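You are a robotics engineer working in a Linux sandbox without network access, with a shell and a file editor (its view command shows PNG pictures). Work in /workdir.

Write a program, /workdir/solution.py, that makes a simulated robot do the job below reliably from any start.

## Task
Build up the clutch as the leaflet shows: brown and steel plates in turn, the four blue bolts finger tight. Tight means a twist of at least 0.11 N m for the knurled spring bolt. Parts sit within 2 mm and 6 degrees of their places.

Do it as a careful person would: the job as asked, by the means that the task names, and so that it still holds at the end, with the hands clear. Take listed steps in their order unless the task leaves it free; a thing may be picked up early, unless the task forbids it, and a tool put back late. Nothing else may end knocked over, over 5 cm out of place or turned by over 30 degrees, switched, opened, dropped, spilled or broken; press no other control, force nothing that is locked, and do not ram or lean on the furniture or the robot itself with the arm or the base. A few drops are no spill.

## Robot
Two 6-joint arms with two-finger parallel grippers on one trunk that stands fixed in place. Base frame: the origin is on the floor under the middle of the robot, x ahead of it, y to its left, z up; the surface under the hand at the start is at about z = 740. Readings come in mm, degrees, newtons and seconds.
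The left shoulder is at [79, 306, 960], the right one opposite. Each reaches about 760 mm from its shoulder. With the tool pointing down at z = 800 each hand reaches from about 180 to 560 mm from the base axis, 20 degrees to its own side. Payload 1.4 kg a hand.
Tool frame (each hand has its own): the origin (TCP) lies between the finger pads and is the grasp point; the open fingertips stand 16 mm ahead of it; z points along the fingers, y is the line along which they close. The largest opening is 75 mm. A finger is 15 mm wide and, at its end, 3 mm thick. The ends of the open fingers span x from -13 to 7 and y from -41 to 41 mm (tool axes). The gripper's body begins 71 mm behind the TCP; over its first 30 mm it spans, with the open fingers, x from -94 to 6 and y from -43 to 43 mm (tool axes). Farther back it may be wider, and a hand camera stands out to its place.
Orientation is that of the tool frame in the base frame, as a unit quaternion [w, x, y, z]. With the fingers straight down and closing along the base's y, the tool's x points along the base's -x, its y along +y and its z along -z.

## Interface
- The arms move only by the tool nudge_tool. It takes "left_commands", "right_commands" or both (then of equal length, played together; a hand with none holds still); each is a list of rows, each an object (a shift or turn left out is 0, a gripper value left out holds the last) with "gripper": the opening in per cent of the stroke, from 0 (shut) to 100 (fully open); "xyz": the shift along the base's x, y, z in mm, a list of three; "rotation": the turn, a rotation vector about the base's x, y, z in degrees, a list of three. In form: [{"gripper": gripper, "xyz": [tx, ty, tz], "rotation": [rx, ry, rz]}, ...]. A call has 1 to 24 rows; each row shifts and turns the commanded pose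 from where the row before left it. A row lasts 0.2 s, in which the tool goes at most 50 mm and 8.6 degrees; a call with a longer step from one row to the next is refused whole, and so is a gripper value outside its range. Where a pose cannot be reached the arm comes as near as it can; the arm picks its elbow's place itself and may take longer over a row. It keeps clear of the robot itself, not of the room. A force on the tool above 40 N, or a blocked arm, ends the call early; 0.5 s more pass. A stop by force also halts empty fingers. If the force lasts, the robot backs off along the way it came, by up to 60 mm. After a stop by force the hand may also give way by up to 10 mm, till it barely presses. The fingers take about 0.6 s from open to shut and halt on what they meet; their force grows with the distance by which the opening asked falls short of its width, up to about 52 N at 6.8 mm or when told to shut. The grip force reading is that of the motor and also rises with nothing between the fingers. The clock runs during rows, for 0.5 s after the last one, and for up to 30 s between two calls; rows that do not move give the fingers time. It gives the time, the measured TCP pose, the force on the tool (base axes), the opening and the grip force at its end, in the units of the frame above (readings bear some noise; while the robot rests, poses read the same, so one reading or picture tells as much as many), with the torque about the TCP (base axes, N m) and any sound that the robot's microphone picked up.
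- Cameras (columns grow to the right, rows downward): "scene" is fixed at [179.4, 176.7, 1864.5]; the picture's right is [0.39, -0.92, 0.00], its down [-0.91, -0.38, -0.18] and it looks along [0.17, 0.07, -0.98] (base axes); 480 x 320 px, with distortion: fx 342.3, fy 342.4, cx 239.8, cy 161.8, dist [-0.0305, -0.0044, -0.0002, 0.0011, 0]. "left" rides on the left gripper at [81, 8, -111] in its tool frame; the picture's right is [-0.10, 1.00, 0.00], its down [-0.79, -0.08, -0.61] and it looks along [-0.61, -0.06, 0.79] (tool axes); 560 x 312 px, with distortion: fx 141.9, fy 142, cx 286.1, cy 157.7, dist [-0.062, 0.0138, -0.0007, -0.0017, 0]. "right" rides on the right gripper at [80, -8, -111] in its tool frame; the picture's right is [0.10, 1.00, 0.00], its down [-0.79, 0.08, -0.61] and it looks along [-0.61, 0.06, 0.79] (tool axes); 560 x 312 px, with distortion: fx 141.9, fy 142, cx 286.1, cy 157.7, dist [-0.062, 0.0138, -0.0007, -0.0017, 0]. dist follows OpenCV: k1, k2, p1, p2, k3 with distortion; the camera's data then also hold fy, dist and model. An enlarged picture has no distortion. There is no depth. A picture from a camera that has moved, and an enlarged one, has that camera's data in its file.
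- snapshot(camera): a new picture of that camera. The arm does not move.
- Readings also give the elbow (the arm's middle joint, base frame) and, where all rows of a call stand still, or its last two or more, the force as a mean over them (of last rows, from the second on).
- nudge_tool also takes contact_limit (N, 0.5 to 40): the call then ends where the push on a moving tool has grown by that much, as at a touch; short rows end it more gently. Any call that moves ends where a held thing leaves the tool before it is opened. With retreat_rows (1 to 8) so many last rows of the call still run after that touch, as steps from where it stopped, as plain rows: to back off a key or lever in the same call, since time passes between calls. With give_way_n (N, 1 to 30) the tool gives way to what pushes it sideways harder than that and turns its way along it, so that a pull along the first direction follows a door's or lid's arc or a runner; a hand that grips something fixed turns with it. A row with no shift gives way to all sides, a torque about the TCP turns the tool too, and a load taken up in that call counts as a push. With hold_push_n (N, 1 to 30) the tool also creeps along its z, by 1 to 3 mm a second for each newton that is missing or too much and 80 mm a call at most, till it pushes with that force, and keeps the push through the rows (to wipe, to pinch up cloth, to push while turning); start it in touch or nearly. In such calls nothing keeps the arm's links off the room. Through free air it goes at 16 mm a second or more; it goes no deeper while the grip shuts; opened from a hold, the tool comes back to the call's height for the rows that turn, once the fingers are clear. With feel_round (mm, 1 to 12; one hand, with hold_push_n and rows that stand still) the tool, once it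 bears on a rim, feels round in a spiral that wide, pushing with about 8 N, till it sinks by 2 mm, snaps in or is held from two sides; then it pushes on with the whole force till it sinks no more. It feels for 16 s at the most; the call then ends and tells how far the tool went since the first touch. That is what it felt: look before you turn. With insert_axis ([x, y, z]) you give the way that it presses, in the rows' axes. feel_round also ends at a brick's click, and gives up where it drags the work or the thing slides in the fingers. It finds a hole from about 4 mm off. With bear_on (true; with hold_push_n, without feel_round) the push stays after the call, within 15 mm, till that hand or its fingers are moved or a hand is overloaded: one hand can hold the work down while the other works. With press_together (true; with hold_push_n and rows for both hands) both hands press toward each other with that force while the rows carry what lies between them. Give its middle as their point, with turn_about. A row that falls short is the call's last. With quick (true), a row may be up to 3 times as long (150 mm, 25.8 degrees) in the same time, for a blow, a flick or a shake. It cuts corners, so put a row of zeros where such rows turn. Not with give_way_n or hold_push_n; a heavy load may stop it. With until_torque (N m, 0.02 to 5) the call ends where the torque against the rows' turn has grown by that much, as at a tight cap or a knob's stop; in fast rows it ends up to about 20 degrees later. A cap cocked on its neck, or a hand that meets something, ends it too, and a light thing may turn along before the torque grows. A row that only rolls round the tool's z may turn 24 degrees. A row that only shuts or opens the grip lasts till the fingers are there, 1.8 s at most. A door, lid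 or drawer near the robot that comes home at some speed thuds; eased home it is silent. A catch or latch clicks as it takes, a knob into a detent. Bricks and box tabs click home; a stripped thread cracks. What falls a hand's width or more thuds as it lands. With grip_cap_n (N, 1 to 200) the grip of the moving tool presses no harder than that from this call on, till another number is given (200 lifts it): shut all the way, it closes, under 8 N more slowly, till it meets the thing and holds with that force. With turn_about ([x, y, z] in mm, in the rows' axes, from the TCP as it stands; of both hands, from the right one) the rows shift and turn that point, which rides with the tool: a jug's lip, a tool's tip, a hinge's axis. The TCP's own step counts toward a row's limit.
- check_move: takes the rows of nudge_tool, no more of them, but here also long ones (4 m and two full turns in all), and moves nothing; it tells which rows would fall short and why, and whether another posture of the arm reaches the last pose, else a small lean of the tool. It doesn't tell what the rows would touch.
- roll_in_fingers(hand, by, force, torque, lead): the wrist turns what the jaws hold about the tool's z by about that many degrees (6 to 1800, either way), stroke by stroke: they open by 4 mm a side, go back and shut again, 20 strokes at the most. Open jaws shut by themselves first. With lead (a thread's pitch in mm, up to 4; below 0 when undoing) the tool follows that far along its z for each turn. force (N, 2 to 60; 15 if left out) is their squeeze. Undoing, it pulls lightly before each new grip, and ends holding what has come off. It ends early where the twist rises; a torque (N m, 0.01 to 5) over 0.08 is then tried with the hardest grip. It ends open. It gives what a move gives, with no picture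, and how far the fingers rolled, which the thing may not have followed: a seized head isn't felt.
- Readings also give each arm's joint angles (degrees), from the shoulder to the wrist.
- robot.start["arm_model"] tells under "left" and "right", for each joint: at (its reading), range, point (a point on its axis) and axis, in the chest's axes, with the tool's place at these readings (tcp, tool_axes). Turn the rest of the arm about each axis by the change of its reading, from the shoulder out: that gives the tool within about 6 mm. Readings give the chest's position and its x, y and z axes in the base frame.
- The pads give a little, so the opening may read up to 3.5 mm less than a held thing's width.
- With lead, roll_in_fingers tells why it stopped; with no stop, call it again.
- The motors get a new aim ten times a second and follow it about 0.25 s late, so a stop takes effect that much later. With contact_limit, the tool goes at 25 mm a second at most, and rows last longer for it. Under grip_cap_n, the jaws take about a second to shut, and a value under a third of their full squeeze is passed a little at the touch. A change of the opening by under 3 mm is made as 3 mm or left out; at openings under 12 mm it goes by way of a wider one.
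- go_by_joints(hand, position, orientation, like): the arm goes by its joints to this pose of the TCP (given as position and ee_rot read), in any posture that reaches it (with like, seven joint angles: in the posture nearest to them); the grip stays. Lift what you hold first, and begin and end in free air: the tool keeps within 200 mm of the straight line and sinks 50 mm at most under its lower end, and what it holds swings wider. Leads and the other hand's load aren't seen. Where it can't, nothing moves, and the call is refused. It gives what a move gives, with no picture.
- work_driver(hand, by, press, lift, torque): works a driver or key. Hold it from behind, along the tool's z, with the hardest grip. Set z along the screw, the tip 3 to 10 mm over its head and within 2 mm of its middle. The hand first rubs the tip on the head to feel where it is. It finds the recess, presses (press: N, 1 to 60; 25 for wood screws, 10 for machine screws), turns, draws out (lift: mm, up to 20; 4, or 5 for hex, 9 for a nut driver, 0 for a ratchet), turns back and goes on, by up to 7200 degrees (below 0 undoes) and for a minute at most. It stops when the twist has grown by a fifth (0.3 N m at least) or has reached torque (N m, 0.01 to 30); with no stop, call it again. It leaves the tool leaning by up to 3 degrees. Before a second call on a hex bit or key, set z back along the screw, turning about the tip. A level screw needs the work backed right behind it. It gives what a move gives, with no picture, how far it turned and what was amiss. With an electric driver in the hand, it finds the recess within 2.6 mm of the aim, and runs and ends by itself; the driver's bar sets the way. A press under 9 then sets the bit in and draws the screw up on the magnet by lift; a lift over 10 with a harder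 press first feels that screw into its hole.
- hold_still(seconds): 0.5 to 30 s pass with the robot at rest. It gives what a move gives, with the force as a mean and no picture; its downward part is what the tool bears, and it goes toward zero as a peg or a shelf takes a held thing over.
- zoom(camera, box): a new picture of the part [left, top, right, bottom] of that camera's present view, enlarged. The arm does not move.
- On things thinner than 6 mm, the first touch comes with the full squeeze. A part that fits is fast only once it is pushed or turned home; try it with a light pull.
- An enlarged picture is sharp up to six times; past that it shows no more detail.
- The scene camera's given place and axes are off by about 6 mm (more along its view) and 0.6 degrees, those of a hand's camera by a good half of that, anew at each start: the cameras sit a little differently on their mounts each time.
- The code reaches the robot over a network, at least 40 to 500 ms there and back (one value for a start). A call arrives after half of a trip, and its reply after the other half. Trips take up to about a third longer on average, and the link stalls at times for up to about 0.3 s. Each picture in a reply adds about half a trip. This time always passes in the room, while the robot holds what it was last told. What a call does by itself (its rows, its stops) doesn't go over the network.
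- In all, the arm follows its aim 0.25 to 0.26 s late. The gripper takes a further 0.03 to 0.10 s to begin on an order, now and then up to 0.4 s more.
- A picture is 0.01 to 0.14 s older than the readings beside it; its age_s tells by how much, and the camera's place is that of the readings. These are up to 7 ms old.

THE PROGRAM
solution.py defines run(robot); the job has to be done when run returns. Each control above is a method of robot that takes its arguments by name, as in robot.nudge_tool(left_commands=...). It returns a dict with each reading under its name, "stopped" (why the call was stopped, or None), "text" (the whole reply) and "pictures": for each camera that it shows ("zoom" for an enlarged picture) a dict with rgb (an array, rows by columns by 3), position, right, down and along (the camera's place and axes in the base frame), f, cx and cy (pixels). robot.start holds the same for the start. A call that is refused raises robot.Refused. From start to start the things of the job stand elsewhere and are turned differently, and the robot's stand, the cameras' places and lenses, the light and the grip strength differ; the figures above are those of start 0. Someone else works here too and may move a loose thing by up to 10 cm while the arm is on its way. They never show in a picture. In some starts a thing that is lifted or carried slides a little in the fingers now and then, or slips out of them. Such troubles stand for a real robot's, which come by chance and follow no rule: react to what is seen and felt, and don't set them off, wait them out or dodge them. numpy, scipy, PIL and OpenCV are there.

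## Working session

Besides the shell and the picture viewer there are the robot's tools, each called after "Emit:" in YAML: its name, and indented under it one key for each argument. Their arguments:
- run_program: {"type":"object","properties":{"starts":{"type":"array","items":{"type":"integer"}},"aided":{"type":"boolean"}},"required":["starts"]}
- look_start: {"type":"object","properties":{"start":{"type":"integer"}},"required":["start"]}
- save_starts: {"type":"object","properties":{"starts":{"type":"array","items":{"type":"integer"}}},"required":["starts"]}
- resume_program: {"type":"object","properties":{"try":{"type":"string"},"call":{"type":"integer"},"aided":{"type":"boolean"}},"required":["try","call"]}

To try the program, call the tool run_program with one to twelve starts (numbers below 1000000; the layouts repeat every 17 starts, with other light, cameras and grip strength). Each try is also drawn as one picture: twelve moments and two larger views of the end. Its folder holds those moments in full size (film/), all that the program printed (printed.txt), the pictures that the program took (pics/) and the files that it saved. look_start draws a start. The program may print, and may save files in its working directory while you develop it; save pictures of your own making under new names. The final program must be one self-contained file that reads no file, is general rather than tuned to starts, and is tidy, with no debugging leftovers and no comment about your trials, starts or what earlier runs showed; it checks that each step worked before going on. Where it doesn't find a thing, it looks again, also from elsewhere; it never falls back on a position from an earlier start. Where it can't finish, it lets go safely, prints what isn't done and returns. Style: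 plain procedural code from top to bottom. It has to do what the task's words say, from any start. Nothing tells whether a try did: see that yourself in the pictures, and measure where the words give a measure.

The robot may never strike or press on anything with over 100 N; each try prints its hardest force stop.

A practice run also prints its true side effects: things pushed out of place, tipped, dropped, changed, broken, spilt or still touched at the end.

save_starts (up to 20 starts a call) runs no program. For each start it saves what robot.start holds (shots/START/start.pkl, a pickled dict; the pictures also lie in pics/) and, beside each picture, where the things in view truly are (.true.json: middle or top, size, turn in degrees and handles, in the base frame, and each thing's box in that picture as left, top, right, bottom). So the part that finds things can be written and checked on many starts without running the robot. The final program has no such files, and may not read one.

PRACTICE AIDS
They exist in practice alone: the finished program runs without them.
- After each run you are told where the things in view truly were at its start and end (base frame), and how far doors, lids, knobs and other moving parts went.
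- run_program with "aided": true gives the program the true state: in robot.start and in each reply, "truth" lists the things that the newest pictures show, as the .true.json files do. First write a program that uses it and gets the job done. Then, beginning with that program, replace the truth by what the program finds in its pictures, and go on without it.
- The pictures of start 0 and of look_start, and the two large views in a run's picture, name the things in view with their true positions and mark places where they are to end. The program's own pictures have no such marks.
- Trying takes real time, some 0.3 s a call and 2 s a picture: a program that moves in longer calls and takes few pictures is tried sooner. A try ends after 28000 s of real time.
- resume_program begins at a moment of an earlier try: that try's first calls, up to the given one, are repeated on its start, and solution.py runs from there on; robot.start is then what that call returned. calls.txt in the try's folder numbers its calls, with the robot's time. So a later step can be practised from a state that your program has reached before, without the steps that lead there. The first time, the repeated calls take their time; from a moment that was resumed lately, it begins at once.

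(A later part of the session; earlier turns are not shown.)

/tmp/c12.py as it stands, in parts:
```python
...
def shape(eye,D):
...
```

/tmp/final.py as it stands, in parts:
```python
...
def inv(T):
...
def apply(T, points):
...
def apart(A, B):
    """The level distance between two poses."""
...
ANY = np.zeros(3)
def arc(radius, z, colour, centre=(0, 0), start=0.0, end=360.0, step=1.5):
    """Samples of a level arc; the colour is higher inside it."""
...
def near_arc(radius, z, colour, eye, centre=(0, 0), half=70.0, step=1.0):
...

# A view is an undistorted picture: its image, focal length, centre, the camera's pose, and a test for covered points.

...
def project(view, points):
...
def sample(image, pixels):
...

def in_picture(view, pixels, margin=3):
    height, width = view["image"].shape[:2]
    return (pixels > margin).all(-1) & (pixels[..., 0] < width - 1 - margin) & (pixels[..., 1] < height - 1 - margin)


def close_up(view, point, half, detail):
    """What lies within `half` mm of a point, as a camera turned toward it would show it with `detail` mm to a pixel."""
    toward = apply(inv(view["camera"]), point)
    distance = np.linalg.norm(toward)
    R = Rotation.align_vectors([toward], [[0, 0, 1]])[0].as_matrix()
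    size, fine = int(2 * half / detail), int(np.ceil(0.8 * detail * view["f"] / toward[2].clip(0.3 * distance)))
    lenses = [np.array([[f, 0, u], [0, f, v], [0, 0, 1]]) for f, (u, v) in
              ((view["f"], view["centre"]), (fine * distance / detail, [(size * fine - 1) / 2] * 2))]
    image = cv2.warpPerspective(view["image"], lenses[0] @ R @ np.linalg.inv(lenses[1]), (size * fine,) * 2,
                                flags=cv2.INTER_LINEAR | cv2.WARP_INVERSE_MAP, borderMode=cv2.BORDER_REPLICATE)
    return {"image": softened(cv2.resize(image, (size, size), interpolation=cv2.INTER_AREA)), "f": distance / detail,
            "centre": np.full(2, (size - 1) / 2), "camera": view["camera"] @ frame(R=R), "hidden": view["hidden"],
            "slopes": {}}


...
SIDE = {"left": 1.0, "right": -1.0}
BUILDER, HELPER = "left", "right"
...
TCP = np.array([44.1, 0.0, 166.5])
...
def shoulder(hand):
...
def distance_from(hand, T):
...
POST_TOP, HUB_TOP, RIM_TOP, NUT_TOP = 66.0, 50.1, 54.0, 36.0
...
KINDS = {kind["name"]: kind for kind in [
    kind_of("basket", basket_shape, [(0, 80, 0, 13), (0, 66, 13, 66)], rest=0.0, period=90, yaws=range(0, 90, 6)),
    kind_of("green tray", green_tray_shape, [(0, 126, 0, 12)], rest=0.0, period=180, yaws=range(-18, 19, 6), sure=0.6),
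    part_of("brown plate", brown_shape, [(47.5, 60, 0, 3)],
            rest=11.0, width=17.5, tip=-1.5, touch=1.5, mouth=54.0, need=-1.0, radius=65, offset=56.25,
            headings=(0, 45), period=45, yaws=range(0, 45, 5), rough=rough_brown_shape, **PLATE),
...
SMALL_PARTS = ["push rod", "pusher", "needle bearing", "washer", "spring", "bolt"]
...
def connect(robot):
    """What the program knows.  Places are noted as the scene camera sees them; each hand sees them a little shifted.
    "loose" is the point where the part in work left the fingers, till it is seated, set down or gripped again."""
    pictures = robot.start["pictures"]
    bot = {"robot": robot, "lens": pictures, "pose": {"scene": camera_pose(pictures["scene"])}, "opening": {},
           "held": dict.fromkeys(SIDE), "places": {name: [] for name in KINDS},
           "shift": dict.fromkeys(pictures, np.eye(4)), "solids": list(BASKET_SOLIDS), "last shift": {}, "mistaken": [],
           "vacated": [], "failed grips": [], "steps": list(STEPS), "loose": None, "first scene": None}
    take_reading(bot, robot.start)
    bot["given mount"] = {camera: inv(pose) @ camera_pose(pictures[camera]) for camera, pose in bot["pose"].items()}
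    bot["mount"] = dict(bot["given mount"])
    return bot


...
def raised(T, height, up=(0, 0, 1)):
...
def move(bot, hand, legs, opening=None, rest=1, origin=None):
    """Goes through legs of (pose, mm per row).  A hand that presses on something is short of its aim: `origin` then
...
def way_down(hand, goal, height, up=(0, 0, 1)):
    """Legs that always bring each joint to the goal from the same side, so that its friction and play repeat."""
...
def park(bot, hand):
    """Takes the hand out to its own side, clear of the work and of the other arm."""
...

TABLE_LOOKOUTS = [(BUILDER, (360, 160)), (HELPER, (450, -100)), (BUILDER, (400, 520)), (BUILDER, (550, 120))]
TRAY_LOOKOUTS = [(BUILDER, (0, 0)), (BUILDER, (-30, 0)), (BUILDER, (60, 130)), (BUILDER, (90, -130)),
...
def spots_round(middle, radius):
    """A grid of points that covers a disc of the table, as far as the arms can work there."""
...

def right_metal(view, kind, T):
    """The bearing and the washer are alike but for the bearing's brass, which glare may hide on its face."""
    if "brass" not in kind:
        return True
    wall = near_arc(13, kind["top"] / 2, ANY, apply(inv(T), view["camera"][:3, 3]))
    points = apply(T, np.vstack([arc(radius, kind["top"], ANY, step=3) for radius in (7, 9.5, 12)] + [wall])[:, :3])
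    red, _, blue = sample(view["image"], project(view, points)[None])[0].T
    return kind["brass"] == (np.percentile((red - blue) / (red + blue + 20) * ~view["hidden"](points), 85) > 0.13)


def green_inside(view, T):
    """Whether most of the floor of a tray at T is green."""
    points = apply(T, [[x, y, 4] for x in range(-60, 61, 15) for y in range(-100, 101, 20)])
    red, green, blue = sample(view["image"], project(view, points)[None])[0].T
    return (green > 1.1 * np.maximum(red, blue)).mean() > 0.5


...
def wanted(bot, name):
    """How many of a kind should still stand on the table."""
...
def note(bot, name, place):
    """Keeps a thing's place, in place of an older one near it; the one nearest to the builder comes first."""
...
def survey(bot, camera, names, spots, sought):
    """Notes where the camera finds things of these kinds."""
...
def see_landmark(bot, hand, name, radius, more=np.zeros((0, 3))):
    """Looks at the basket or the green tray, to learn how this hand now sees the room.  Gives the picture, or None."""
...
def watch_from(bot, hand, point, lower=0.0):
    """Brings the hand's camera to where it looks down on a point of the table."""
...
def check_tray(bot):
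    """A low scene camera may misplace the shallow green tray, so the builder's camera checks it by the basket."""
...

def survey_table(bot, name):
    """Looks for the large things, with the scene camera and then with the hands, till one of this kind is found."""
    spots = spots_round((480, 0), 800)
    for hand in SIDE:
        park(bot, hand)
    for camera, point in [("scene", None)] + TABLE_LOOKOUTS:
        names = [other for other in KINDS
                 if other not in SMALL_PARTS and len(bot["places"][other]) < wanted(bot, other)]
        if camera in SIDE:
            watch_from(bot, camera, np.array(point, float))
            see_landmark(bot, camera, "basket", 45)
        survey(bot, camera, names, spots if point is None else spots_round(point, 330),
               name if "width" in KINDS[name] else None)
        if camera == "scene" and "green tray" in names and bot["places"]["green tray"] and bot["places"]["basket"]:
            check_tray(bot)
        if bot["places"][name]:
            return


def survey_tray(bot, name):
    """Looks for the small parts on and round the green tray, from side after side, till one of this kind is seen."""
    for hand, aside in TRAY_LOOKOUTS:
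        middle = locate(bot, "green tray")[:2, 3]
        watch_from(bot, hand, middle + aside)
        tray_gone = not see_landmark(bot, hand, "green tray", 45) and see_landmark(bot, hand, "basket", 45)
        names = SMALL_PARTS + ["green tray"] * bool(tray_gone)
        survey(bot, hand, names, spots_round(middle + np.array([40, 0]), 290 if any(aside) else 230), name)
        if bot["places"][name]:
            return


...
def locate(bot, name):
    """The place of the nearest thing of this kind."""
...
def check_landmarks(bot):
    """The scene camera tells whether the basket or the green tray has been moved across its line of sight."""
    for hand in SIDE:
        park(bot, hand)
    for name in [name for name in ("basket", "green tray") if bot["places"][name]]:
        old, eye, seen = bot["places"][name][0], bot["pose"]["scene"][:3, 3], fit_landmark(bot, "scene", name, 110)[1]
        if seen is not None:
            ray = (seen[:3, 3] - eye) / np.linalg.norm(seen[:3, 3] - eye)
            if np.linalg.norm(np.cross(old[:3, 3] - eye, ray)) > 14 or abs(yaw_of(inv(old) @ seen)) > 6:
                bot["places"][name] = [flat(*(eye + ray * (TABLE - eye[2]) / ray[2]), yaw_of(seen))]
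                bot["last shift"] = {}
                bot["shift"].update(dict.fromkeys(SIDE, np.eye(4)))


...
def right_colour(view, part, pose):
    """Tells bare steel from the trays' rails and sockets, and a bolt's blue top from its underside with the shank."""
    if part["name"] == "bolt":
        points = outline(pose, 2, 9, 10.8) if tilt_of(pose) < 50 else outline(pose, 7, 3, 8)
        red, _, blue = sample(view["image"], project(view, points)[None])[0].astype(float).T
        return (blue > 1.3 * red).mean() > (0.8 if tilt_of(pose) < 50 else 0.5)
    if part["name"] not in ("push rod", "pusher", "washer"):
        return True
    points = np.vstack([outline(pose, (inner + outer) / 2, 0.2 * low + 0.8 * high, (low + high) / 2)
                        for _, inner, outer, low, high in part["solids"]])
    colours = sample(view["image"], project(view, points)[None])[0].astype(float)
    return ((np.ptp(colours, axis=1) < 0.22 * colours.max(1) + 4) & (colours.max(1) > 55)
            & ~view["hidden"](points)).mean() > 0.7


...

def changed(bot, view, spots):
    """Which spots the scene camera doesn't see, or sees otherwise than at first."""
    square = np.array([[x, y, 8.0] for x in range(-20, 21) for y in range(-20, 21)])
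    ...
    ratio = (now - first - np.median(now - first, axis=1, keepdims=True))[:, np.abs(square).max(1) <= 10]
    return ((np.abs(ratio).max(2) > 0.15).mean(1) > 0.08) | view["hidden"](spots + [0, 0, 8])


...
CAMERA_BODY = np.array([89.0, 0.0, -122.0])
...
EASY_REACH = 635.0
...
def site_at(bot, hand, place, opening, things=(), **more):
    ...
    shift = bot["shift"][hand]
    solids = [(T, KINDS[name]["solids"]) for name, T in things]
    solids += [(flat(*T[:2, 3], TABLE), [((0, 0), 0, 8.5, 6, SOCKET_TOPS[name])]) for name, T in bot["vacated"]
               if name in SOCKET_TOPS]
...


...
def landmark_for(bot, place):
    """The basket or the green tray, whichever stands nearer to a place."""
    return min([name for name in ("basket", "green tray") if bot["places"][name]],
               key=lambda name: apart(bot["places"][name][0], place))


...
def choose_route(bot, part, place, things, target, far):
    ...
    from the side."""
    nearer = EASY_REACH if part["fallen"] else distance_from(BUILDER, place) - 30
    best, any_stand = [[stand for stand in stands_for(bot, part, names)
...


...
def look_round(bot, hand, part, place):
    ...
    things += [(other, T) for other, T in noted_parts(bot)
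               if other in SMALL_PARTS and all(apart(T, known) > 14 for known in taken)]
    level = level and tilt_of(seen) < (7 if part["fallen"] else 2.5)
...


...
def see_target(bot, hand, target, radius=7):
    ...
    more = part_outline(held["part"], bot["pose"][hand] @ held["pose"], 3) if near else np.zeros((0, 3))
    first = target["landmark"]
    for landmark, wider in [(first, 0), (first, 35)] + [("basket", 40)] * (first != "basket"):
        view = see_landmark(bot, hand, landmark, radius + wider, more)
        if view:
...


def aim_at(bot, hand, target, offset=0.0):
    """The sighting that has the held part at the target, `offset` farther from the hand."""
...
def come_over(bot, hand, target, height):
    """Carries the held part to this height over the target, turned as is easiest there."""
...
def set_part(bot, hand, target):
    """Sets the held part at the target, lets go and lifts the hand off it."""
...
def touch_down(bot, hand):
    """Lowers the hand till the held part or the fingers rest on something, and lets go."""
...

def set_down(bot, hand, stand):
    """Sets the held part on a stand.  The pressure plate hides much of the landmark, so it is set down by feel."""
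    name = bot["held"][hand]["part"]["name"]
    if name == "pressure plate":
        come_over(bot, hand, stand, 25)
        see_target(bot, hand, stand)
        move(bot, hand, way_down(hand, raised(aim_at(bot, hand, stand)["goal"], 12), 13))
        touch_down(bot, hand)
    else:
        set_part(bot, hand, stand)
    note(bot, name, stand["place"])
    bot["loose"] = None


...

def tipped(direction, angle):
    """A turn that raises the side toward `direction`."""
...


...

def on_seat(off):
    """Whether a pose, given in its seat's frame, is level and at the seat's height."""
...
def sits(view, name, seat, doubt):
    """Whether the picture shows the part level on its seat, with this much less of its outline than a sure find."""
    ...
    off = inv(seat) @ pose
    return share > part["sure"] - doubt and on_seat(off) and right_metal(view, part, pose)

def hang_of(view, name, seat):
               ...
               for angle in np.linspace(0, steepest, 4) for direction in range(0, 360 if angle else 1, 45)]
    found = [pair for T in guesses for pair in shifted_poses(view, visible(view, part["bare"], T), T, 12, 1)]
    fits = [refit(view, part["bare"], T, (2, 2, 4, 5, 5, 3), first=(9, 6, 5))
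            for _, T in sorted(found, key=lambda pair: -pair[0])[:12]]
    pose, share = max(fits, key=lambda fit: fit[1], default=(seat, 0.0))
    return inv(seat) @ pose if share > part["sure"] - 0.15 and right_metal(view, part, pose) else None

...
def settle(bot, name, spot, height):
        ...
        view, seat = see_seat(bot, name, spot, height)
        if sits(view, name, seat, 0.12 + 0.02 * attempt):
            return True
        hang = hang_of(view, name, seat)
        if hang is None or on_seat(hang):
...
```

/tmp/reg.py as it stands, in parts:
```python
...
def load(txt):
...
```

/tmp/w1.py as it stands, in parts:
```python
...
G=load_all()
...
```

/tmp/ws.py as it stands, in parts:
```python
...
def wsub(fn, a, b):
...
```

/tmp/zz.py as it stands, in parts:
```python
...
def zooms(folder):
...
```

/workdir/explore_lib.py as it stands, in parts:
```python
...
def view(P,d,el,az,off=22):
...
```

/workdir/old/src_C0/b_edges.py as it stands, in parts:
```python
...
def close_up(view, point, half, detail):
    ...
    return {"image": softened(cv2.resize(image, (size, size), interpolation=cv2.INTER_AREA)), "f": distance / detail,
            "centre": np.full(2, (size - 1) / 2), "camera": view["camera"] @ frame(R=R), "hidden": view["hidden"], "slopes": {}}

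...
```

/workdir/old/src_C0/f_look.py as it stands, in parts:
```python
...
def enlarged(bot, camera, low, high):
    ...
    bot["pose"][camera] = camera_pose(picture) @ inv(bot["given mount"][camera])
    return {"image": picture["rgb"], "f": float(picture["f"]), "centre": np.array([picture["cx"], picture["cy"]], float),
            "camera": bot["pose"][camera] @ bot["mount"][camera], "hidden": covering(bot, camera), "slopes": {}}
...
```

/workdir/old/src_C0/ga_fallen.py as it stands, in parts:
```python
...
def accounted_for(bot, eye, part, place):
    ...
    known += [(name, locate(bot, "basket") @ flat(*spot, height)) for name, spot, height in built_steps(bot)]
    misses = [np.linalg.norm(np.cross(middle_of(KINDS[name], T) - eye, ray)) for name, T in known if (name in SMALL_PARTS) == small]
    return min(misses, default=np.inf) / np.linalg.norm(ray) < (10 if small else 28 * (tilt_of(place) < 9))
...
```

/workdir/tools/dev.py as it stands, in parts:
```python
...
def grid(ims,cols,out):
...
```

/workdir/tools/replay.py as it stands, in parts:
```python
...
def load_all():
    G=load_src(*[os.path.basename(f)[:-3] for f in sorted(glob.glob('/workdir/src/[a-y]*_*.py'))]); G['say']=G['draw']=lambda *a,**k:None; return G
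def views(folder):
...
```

```bash
cd /workdir && cat > /tmp/w3.py <<'EOF'
exec(open('/tmp/w1.py').read().split("if __name__")[0])
def pano(Z,a,b):
    tiles=[z for z in Z if a<=z['call']<=b]; size=np.array(cv2.imread(tiles[0]['file']).shape[1::-1],float)
    f=np.median([t['f'] for t in tiles]); C=lambda t:np.array([t['cx'],t['cy']])
    corners=np.array([(c-C(t))*f/t['f'] for t in tiles for c in (0,size)])
    centre,(w,h)=-corners.min(0),np.ptp(corners,axis=0).astype(int); image=np.full((h,w,3),90,np.uint8)
    for t in tiles:
        s=f/t['f']; cv2.warpAffine(np.ascontiguousarray(cv2.imread(t['file'])[:,:,::-1]),np.c_[s*np.eye(2),centre-s*C(t)],(w,h),image,cv2.INTER_LINEAR,cv2.BORDER_TRANSPARENT)
    return {'image':image,'f':f,'centre':centre,'camera':G['camera_pose'](tiles[0]),'slopes':{},'hidden':lambda p:np.zeros(len(p),bool)}
if __name__=='__main__':
  Z=zooms('/workdir/runs/038_start510'); ims=[]
  for a,b in ((452,472),(475,497),(500,519),(522,538)):
    v=pano(Z,a,b); im=v['image'][::-1,::-1,::-1]; s=min(800/im.shape[1],450/im.shape[0]); o=np.zeros((450,800,3),np.uint8); r=cv2.resize(im,None,fx=s,fy=s,interpolation=cv2.INTER_AREA); o[:r.shape[0],:r.shape[1]]=r[:450,:800]; ims.append(o)
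    K=G['KINDS']['green tray']
    P=G['proposals'](v,K,np.eye(4),G['spots_round']((360,200),400),[G['flat'](0,0,0)])[:5]
    for l,T in P:
        pose,sh=G['examine'](v,K,T); print(a,round(l,2),np.round(T[:3,3]),np.round(pose[:3,3]),round(G['yaw_of'](pose)),round(sh,2))
  grid(ims,2,'/tmp/m.png')
EOF
python3 /tmp/w3.py; sed -n '395,560p' runs/038_start510/calls.txt | awk '$4!="zoom"{printf "%s ",$1}'
```

```text
452 0.18 [281. 298. 740.] [282. 299. 729.] -6 0.5
452 0.12 [282. 274. 754.] [282. 274. 745.] -6 0.34
452 0.12 [249. 303. 740.] [246. 305. 731.] 0 0.22
452 0.11 [216. 288. 726.] [213. 283. 738.] -2 0.0
452 0.11 [214. 273. 754.] [215. 273. 755.] -2 0.0
475 0.21 [281. 295. 740.] [282. 292. 742.] -5 0.91
475 0.2 [281. 348. 740.] [287. 344. 747.] -5 0.53
475 0.17 [278. 268. 740.] [281. 280. 741.] -5 0.68
475 0.16 [279. 230. 740.] [277. 231. 742.] -5 0.53
475 0.15 [249. 286. 740.] [246. 290. 742.] -5 0.43
404 424 425 449 450 470 471 472 473 496 497 498 520 540 541 
```

View /tmp/m.png

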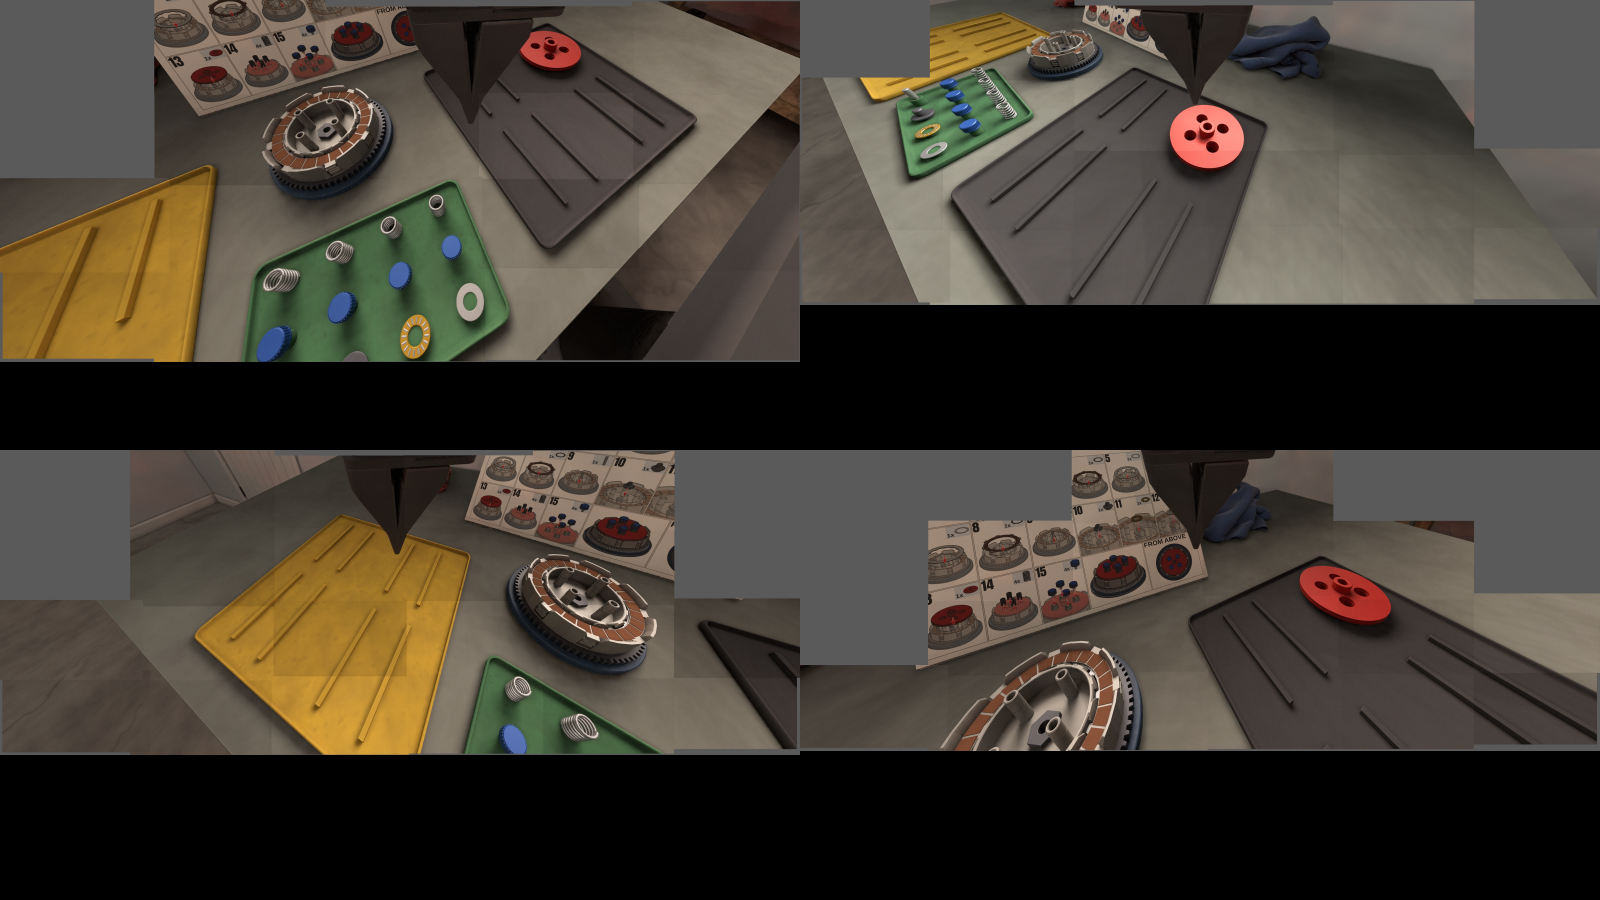

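```bash
cd /workdir && python3 /tmp/zz.py /tmp/m.png 3 0.8 038_start512 102 105 108 174 177 178 196 199 202; cat > /tmp/w4.py <<'EOF'
exec(open('/tmp/w1.py').read().split("if __name__")[0])
hub={102:0,103:.04,104:.01,105:.015,106:.03,107:.02,109:0,111:.03,112:0,116:.02,117:.05,118:-.02,341:.03,342:.025,344:.03,345:-.035,347:.015,349:.01,350:.005,352:.025,353:.005,354:.01,355:-.02,356:.04,513:.10}
for d in sorted(glob.glob('/workdir/runs/03[458]_start*')):
    s=int(d[-3:]); out=[]
    for f in ('001','002'):
        z=json.load(open(d+'/pics/%s_zoom.json'%f)); im=cv2.imread(d+'/pics/%s_zoom.png'%f)[:,:,::-1].astype(float)
        v={'f':z['f'],'centre':np.array([z['cx'],z['cy']]),'camera':np.eye(4)}
        sgn=1 if f=='001' else -1
        R=np.array([[-.1*sgn,1,0],[-.79,-.08*sgn,-.61],[-.61,-.06*sgn,.79]]).T; v['camera']=G['frame']((81,8*sgn,-111),Rotation.from_matrix(R).as_matrix() if 0 else R)
        P=np.array([[x,k*37.5,zz] for k in(1,-1) for x in np.linspace(-12,0,5) for zz in np.linspace(-20,-2,8)])
        c=np.median(G['sample'](im.astype(np.float32),G['project'](v,P)[None])[0],0)
        out.append('%s r/b %.2f'%(np.round(c).astype(int).tolist(),(c[0]-c[2])/(c[0]+c[2])))
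    print(s,hub.get(s),out)
EOF
python3 /tmp/w4.py
```

```text
102 0 ['[68, 67, 65] r/b 0.02', '[100, 97, 92] r/b 0.04']
103 0.04 ['[65, 58, 44] r/b 0.20', '[57, 52, 51] r/b 0.05']
104 0.01 ['[61, 57, 55] r/b 0.05', '[47, 45, 45] r/b 0.02']
105 0.015 ['[70, 65, 62] r/b 0.06', '[68, 65, 66] r/b 0.01']
106 0.03 ['[79, 71, 58] r/b 0.16', '[68, 65, 65] r/b 0.02']
107 0.02 ['[58, 56, 53] r/b 0.04', '[68, 64, 64] r/b 0.03']
109 0 ['[71, 67, 66] r/b 0.03', '[46, 46, 49] r/b -0.04']
111 0.03 ['[72, 70, 68] r/b 0.03', '[52, 49, 49] r/b 0.02']
112 0 ['[58, 56, 55] r/b 0.03', '[64, 65, 66] r/b -0.02']
116 0.02 ['[70, 66, 60] r/b 0.08', '[52, 52, 53] r/b -0.01']
117 0.05 ['[65, 56, 38] r/b 0.26', '[62, 61, 59] r/b 0.02']
118 -0.02 ['[62, 63, 68] r/b -0.04', '[69, 71, 77] r/b -0.05']
341 0.03 ['[58, 54, 52] r/b 0.06', '[52, 47, 47] r/b 0.05']
342 0.025 ['[52, 48, 46] r/b 0.06', '[46, 44, 45] r/b 0.01']
344 0.03 ['[76, 73, 65] r/b 0.08', '[62, 59, 55] r/b 0.06']
345 -0.035 ['[48, 50, 49] r/b -0.01', '[42, 42, 43] r/b -0.02']
347 0.015 ['[80, 75, 67] r/b 0.09', '[57, 55, 53] r/b 0.04']
349 0.01 ['[73, 68, 60] r/b 0.10', '[40, 39, 38] r/b 0.03']
350 0.005 ['[64, 62, 58] r/b 0.04', '[71, 71, 75] r/b -0.03']
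352 0.025 ['[58, 54, 52] r/b 0.06', '[57, 53, 52] r/b 0.05']
353 0.005 ['[67, 62, 53] r/b 0.12', '[63, 61, 60] r/b 0.03']
354 0.01 ['[53, 52, 49] r/b 0.04', '[50, 56, 56] r/b -0.06']
355 -0.02 ['[54, 52, 49] r/b 0.05', '[41, 41, 44] r/b -0.03']
356 0.04 ['[88, 81, 76] r/b 0.07', '[65, 62, 60] r/b 0.04']
510 None ['[62, 52, 46] r/b 0.15', '[77, 68, 61] r/b 0.11']
512 None ['[68, 65, 61] r/b 0.05', '[50, 50, 53] r/b -0.03']
513 0.1 ['[68, 60, 54] r/b 0.12', '[71, 66, 62] r/b 0.07']
514 None ['[73, 72, 67] r/b 0.04', '[58, 56, 54] r/b 0.04']
515 None ['[61, 60, 59] r/b 0.02', '[48, 44, 43] r/b 0.06']
516 None ['[69, 67, 60] r/b 0.07', '[66, 67, 68] r/b -0.01']
518 None ['[50, 52, 53] r/b -0.03', '[70, 66, 66] r/b 0.02']
519 None ['[41, 41, 40] r/b 0.01', '[48, 48, 47] r/b 0.01']
521 None ['[76, 74, 71] r/b 0.03', '[61, 59, 59] r/b 0.02']
523 None ['[60, 55, 44] r/b 0.15', '[48, 47, 49] r/b -0.01']
524 None ['[45, 40, 32] r/b 0.17', '[65, 57, 51] r/b 0.12']
526 None ['[61, 56, 47] r/b 0.13', '[40, 37, 34] r/b 0.09']
```

View /tmp/m.png

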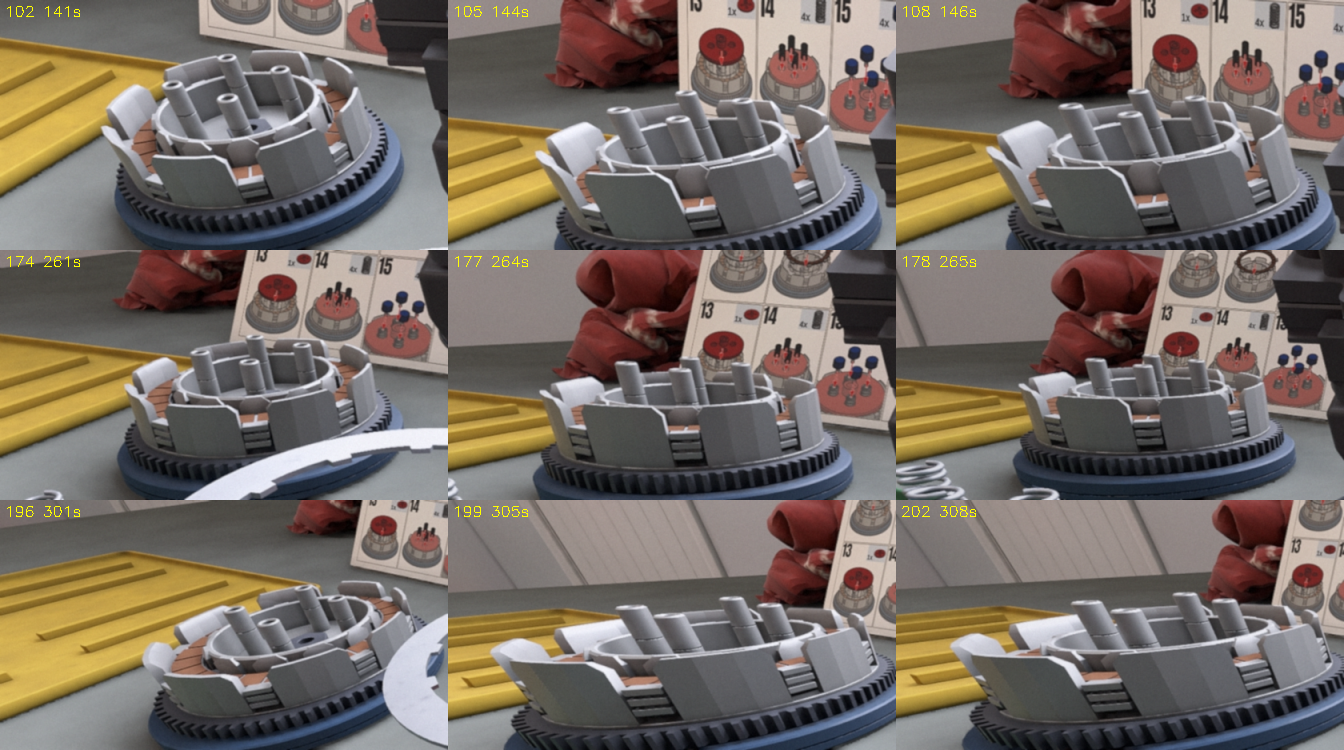

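```bash
cd /workdir && grep -n "say(\|draw(" src/g_find.py src/ga_fallen.py src/ha_seat.py | cut -c1-150; cat > /tmp/fix2.py <<'EOF'
exec(open('/tmp/ws.py').read())
import re
def block(fn,start,end,new):
    p='/workdir/src/'+fn; s=open(p).read(); a=s.index(start); b=s.index(end,a); open(p,'w').write(s[:a]+new+s[b:])
# colours against a grey reference
wsub('b_edges.py','''# A view is an undistorted picture: its image, focal length, centre, the camera's pose, and a test for covered points.''',
'''# A view is an undistorted picture: its image, focal length, centre, the camera's pose, a test for covered points,
# and the colour that grey has in it.''')
wsub('b_edges.py','''def in_picture(view, pixels, margin=3):''','''def colours_at(view, points):
    """The colours of these points, without the picture's colour cast."""
    return sample(view["image"], project(view, points)[None])[0] / view["grey"]


def in_picture(view, pixels, margin=3):''')
wsub('b_edges.py','''"hidden": view["hidden"], "slopes": {}}''','''"hidden": view["hidden"],
            "grey": view["grey"], "slopes": {}}''')
wsub('e_motion.py','''"loose": None, "first scene": None}''','''"loose": None, "first scene": None,
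           "grey": np.ones(3)}''')
wsub('f_look.py','''return {"image": picture["rgb"], "f": float(picture["f"]), "centre"''','''return {"image": picture["rgb"], "f": float(picture["f"]), "grey": bot["grey"],
            "centre"''')
block('g_find.py','def right_metal(','def green_inside(','''def right_metal(view, kind, T, mirrored=0.0):
    """The bearing and the washer are alike but for the bearing's brass, which glare may hide on its face.
    mirrored: how much of a brass tint the wall may have from what the ring lies on."""
    if "brass" not in kind:
        return True
    wall = near_arc(13, kind["top"] / 2, ANY, apply(inv(T), view["camera"][:3, 3]))
    points = apply(T, np.vstack([wall] + [arc(radius, kind["top"], ANY, step=3) for radius in (7, 9.5, 12)])[:, :3])
    red, _, blue = colours_at(view, points).T
    tint = (red - blue) / (red + blue + 20) - mirrored * (np.arange(len(points)) < len(wall))
    return kind["brass"] == (np.percentile(tint * ~view["hidden"](points), 85) > 0.12)


''')
wsub('g_find.py','''red, green, blue = sample(view["image"], project(view, points)[None])[0].T''','''red, green, blue = colours_at(view, points).T''')
wsub('ga_fallen.py','''red, _, blue = sample(view["image"], project(view, points)[None])[0].astype(float).T''','''red, _, blue = colours_at(view, points).T''')
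wsub('ga_fallen.py','''colours = sample(view["image"], project(view, points)[None])[0].astype(float)''','''colours = colours_at(view, points)''')
wsub('ha_seat.py','''return share > part["sure"] - doubt and on_seat(off) and right_metal(view, part, pose)''',
 '''return share > part["sure"] - doubt and on_seat(off) and right_metal(view, part, pose, MIRRORED.get(name, 0.0))''')
wsub('ha_seat.py','''return inv(seat) @ pose if share > part["sure"] - 0.15 and right_metal(view, part, pose) else None''',
 '''found = share > part["sure"] - 0.15 and right_metal(view, part, pose, MIRRORED.get(name, 0.0))
    return inv(seat) @ pose if found else None''')
wsub('ha_seat.py','''found = [pair for T in guesses for pair in shifted_poses''','''starts = [pair for T in guesses for pair in shifted_poses''')
wsub('ha_seat.py','''for _, T in sorted(found, key=lambda pair: -pair[0])[:12]]''','''for _, T in sorted(starts, key=lambda pair: -pair[0])[:12]]''')
wsub('ha_seat.py','''def tipped(direction, angle):''','''MIRRORED = {"washer": 0.13}


def tipped(direction, angle):''')
wsub('ha_seat.py','''def on_seat(off):''','''def learn_grey(bot, view):
    """Takes the colour cast from the top of the basket's bare hub."""
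    hub = apply(bot["shift"][BUILDER] @ locate(bot, "basket"), arc(41.8, HUB_TOP, ANY)[:, :3])
    colours = sample(view["image"], project(view, hub)[None])[0] + 10
    bot["grey"] = np.clip(np.median(colours / colours[:, 1:2], axis=0), 0.8, 1.25)


def on_seat(off):''')
wsub('ha_seat.py','''if sits(view, name, seat, 0.12 + 0.02 * attempt):''','''if sits(view, name, seat, 0.12 + 0.02 * attempt):
            if name == "steel plate":
                learn_grey(bot, view)''')
# the survey of the table
wsub('g_find.py','''TABLE_LOOKOUTS = [(BUILDER, (360, 160)), (HELPER, (450, -100)), (BUILDER, (400, 520)), (BUILDER, (550, 120))]''',
'''LANDMARKS = ["basket", "green tray"]
TABLE_LOOKOUTS = [(BUILDER, (300, 60)), (HELPER, (300, -60)), (BUILDER, (400, 520)), (HELPER, (450, -100)),
                  (BUILDER, (550, 120))]''')
block('g_find.py','def survey_table(','def survey_tray(','''def known(bot, names):
    return all(bot["places"][name] for name in names)


def survey_table(bot, name):
    """Looks for the large things till one of this kind and the landmarks are found: with the scene camera, then from
    one lookout after another.  There the scene camera looks again first, as the parked arm may have been in its way."""
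    unchecked, lookouts = not known(bot, LANDMARKS), [(None, "scene", None)]
    lookouts += [(hand, camera, point) for hand, point in TABLE_LOOKOUTS for camera in ("scene", hand)]
    for hand in SIDE:
        park(bot, hand)
    for hand, camera, point in lookouts:
        if camera == hand:
            see_landmark(bot, hand, "basket", 45)
        elif hand:
            watch_from(bot, hand, np.array(point, float))
        names = [other for other in KINDS
                 if other not in SMALL_PARTS and len(bot["places"][other]) < wanted(bot, other)]
        spots = spots_round(point, 450) if camera == hand else spots_round((480, 0), 800)
        survey(bot, camera, names, spots, name if "width" in KINDS[name] else None)
        if known(bot, LANDMARKS + [name]):
            break
    if unchecked and known(bot, LANDMARKS):
        check_tray(bot)


''')
wsub('g_find.py','''for name in [name for name in ("basket", "green tray") if bot["places"][name]]:''','''for name in [name for name in LANDMARKS if bot["places"][name]]:''')
wsub('h_handle.py','''return min([name for name in ("basket", "green tray") if bot["places"][name]],''','''return min([name for name in LANDMARKS if bot["places"][name]],''')
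wsub('ga_fallen.py','''known = [(name, T) for name in KINDS for T in bot["places"][name] if "width" in KINDS[name]] known +=''','''things = [(name, T) for name in KINDS for T in bot["places"][name] if "width" in KINDS[name]]
    things +=''')
wsub('ga_fallen.py','''for name, T in known if''','''for name, T in things
              if''')
wsub('h_handle.py','''all(apart(T, known) > 14 for known in taken)''','''all(apart(T, pose) > 14 for pose in taken)''')
# what the arms hide from the scene camera
wsub('ga_fallen.py','''def changed(bot, view, spots):''','''def behind_arms(bot, points):
    """Which points an arm may hide from the scene camera."""
    eye, balls = bot["pose"]["scene"][:3, 3], []
    for hand in SIDE:
        joints = [shoulder(hand) - [0, 0, 150], shoulder(hand), bot["reply"][hand + "_elbow"],
                  *apply(bot["pose"][hand], [-TCP, CAMERA_BODY, [0, 0, 0]])]
        balls += [np.linspace(a, b, 7) for a, b in zip(joints, joints[1:])]
    rays = (points - eye) / np.linalg.norm(points - eye, axis=1, keepdims=True)
    return (np.linalg.norm(np.cross(rays[:, None], np.vstack(balls) - eye), axis=2) < 65).any(1)


def changed(bot, view, spots):''')
wsub('ga_fallen.py','''return ((np.abs(ratio).max(2) > 0.15).mean(1) > 0.08) | view["hidden"](spots + [0, 0, 8])''',
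 '''return ((np.abs(ratio).max(2) > 0.15).mean(1) > 0.08) | view["hidden"](spots + [0, 0, 8]) | behind_arms(bot, spots)''')
# routes for a fallen part
wsub('h_handle.py','''nearer = EASY_REACH if part["fallen"] else distance_from(BUILDER, place) - 30''','''nearer = np.inf if part["fallen"] else distance_from(BUILDER, place) - 30''')
wsub('h_handle.py','''routes = [(HELPER, stand) for stand in best[:2] if far] + [(BUILDER, target)] routes += [(hand, stand) for stand in any_stand[:4] for hand in SIDE]''',
'''any_stand.sort(key=lambda stand: part["fallen"] and distance_from(BUILDER, stand["place"]) > EASY_REACH)
    routes = [(HELPER, stand) for stand in best[:2] if far] + [(BUILDER, target)]
    routes += [(hand, stand) for stand in any_stand for hand in SIDE]''')
# setting down by feel
block('h_handle.py','def set_down(','    note(bot, name, stand','''def set_down(bot, hand, stand):
    """Sets the held part on a stand.  The pressure plate hides much of the landmark, so it is set down by feel, and so
    is any plate after a first try has failed."""
    held = bot["held"][hand]
    name = held["part"]["name"]
    if name == "pressure plate" or name not in SMALL_PARTS and held["ways tried"]:
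        come_over(bot, hand, stand, 25)
        see_landmark(bot, hand, stand["landmark"], 12)
        move(bot, hand, way_down(hand, raised(aim_at(bot, hand, stand)["goal"], 12), 13))
        touch_down(bot, hand)
    else:
        set_part(bot, hand, stand)
''')
wsub('h_handle.py','''first = target["landmark"] for landmark, wider in [(first, 0), (first, 35)] + [("basket", 40)] * (first != "basket"):''',
'''first = target["landmark"]
    others = [(other, 40) for other in LANDMARKS if other != first and not target["guided"]]
    for landmark, wider in [(first, 0), (first, 35)] + others:''')
EOF
grep -n "def set_down" -A16 src/h_handle.py; grep -n "def survey_table" -A22 src/g_find.py; python3 /tmp/fix2.py && ./final.sh && diff old/solution_C.py /tmp/final.py | grep -c '^[<>]'; sed -n 1,40p /tmp/p1.py
```

```text
src/g_find.py:123:    say('  find', camera, {n[:8]: (sum(t[0] == n for t in things), sorted([round(m + KINDS[n]['sure'], 2) for m, o, _ in fits if o =
src/g_find.py:174:    draw(view, shape, pose, share, name)
src/g_find.py:175:    say('   ' + name, share, (log6(inv(guess) @ pose).round(2).tolist(), round(shown, 2)) if radius > 12 or share < 0.6 else '')
src/g_find.py:212:        say('   tray check', log6(inv(noted) @ seen))
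src/g_find.py:270:            say('   landmark', name, np.linalg.norm(np.cross(old[:3, 3] - eye, ray)), yaw_of(inv(old) @ seen))
src/ga_fallen.py:106:    say('  fallen', camera, name, len(spots), [(round(float(s), 2), (middle_of(KINDS[name], T) - [0, 0, TABLE]).round().tolist(),
src/ha_seat.py:29:    draw(view, part["bare"], pose, share, name)
src/ha_seat.py:30:    say('SEAT', name, share, log6(off))
src/ha_seat.py:45:    draw(view, part["bare"], pose, share, name)
src/ha_seat.py:46:    say('HANG', name, share, log6(inv(seat) @ pose))
src/ha_seat.py:67:    say('tamp', cost, lean, turn, np.array(point), high, tilt_of(hang))
src/ha_seat.py:85:        say('   press', depth, (bot["pose"][hand] - sent)[:3, 3], bot['reply'][hand + '_wrist_force'])
565:def set_down(bot, hand, stand):
566-    """Sets the held part on a stand.  The pressure plate hides much of the landmark, so it is set down by feel."""
567-    name = bot["held"][hand]["part"]["name"]
568-    if name == "pressure plate":
569-        come_over(bot, hand, stand, 25)
570-        see_target(bot, hand, stand)
571-        move(bot, hand, way_down(hand, raised(aim_at(bot, hand, stand)["goal"], 12), 13))
572-        touch_down(bot, hand)
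573-    else:
574-        set_part(bot, hand, stand)
575-    note(bot, name, stand["place"])
576-    bot["loose"] = None
577-
578-
579-def lay_down(bot, hand):
580-    """Lays the held part down in a clearing."""
581-    held = bot["held"][hand]
217:def survey_table(bot, name):
218-    """Looks for the large things, with the scene camera and then with the hands, till one of this kind is found."""
219-    spots = spots_round((480, 0), 800)
220-    for hand in SIDE:
221-        park(bot, hand)
222-    for camera, point in [("scene", None)] + TABLE_LOOKOUTS:
223-        names = [other for other in KINDS
224-                 if other not in SMALL_PARTS and len(bot["places"][other]) < wanted(bot, other)]
225-        if camera in SIDE:
226-            watch_from(bot, camera, np.array(point, float))
227-            see_landmark(bot, camera, "basket", 45)
228-        survey(bot, camera, names, spots if point is None else spots_round(point, 330),
229-               name if "width" in KINDS[name] else None)
230-        if camera == "scene" and "green tray" in names and bot["places"]["green tray"] and bot["places"]["basket"]:
231-            check_tray(bot)
232-        if bot["places"][name]:
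233-            return
234-
235-
236-def survey_tray(bot, name):
237-    """Looks for the small parts on and round the green tray, from side after side, till one of this kind is seen."""
238-    for hand, aside in TRAY_LOOKOUTS:
239-        middle = locate(bot, "green tray")[:2, 3]
unused globals []
unused local brown_shape {'eye'}
unused local rough_brown_shape {'eye'}
unused local steel_shape {'eye'}
longest line 120 lines 2389
132
# offline route planning over layouts
import sys; sys.path.insert(0,'/workdir/tools')
from replay import *
G=load_all(); flat=G['flat']; K=G['KINDS']
def layout(s):
    t=[]
    for f in glob.glob('/workdir/shots/%d/pics/*.true.json'%s):
        u=json.load(open(f)); t=t+(u['things'] if isinstance(u,dict) else u)
    t=list({(x['name'],tuple(x['centre'][:2])):x for x in t}.values())
    c=lambda w:[np.array(x['centre'][:2]) for x in t if w in x['name'] and 'tray' not in x['name']]
    P=c('pusher')[0]; u=(P-c('washer')[0])/2; v=np.array([u[1],-u[0]])/52
    W={'basket':c('basket'),'brown plate':c('brown'),'steel plate':c('steel'),'pressure plate':c('red pres'),'push rod':[P+u],'pusher':[P],'needle bearing':[P-u],'washer':[P-2*u],
       'spring':c('clutch spring'),'bolt':[P+u*(1-k)+44*v for k in range(4)],'green tray':[P-u/2+44*v]}
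    if len(W['spring'])<4: W['spring'].append(P-2*u+88*v)
    yaw={'basket':[x for x in t if 'basket' in x['name']][0]['yaw']+90,'green tray':np.degrees(np.arctan2(v[1],v[0]))}
    pl={n:sorted([flat(*p,740+K[n]['rest'],yaw.get(n,0)) for p in W[n]],key=lambda T:G['distance_from']('left',T)) for n in W}
    return {'places':pl,'shift':{h:np.eye(4) for h in('left','right')},'solids':list(G['BASKET_SOLIDS']),'vacated':[],'failed grips':[],'mistaken':[],'pose':{h:flat(0,0,2000) for h in ('left','right')},'steps':list(G['STEPS'])}
def advance(bot):
    name,spot,height=bot['steps'].pop(0); bot['vacated'].append((name,bot['places'][name].pop(0)))
    bot['solids']+=[(spot,i,o,l+height,h+height) for _,i,o,l,h in K[name]['solids']]
if __name__=='__main__':
  for s in map(int,sys.argv[1:]):
    bot=layout(s); out=[]; t0=time.time()
    while bot['steps']:
        name,spot,h=bot['steps'][0]; part=K[name]; place=bot['places'][name][0]
        things=[e for e in G['noted_parts'](bot) if e[0] in G['SMALL_PARTS']]
        far=G['distance_from']('left',place)>635+65*(name=='brown plate')
        L=[]; G['say']=lambda *a:L.append(a)
        try:
            p=G['choose_route'](bot,part,place,things,G['basket_target'](bot,part,spot),far); a=L[-1]
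            out.append('%s%s%s:%d/%d/%d'%(name[:3],'R'*(a[1]=='right'),'>'*(not p['target']['guided']),a[9],a[-2],a[-1]))
        except RuntimeError as e: out.append(name[:3]+' NONE'); bot['places'][name].insert(0,place)
        advance(bot)
    print(s,'%.0fs'%(time.time()-t0),' '.join(out),flush=True)
```

Emit:
save_starts:
  starts: [600,601,602,603,604,605,606,607,608,609,610,611,612,613,614,615,616,617,618,619]

```text
shots/600: start.pkl, pics/000_scene.true.json, pics/000_right.true.json, pics/000_left.true.json
shots/601: start.pkl, pics/000_scene.true.json, pics/000_right.true.json, pics/000_left.true.json
shots/602: start.pkl, pics/000_scene.true.json, pics/000_right.true.json, pics/000_left.true.json
shots/603: start.pkl, pics/000_scene.true.json, pics/000_right.true.json, pics/000_left.true.json
shots/604: start.pkl, pics/000_scene.true.json, pics/000_right.true.json, pics/000_left.true.json
shots/605: start.pkl, pics/000_scene.true.json, pics/000_right.true.json, pics/000_left.true.json
shots/606: start.pkl, pics/000_scene.true.json, pics/000_right.true.json, pics/000_left.true.json
shots/607: start.pkl, pics/000_scene.true.json, pics/000_right.true.json, pics/000_left.true.json
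shots/608: start.pkl, pics/000_scene.true.json, pics/000_right.true.json, pics/000_left.true.json
shots/609: start.pkl, pics/000_scene.true.json, pics/000_right.true.json, pics/000_left.true.json
shots/610: start.pkl, pics/000_scene.true.json, pics/000_right.true.json, pics/000_left.true.json
shots/611: start.pkl, pics/000_scene.true.json, pics/000_right.true.json, pics/000_left.true.json
shots/612: start.pkl, pics/000_scene.true.json, pics/000_right.true.json, pics/000_left.true.json
shots/613: start.pkl, pics/000_scene.true.json, pics/000_right.true.json, pics/000_left.true.json
shots/614: start.pkl, pics/000_scene.true.json, pics/000_right.true.json, pics/000_left.true.json
shots/615: start.pkl, pics/000_scene.true.json, pics/000_right.true.json, pics/000_left.true.json
shots/616: start.pkl, pics/000_scene.true.json, pics/000_right.true.json, pics/000_left.true.json
shots/617: start.pkl, pics/000_scene.true.json, pics/000_right.true.json, pics/000_left.true.json
shots/618: start.pkl, pics/000_scene.true.json, pics/000_right.true.json, pics/000_left.true.json
shots/619: start.pkl, pics/000_scene.true.json, pics/000_right.true.json, pics/000_left.true.json
```

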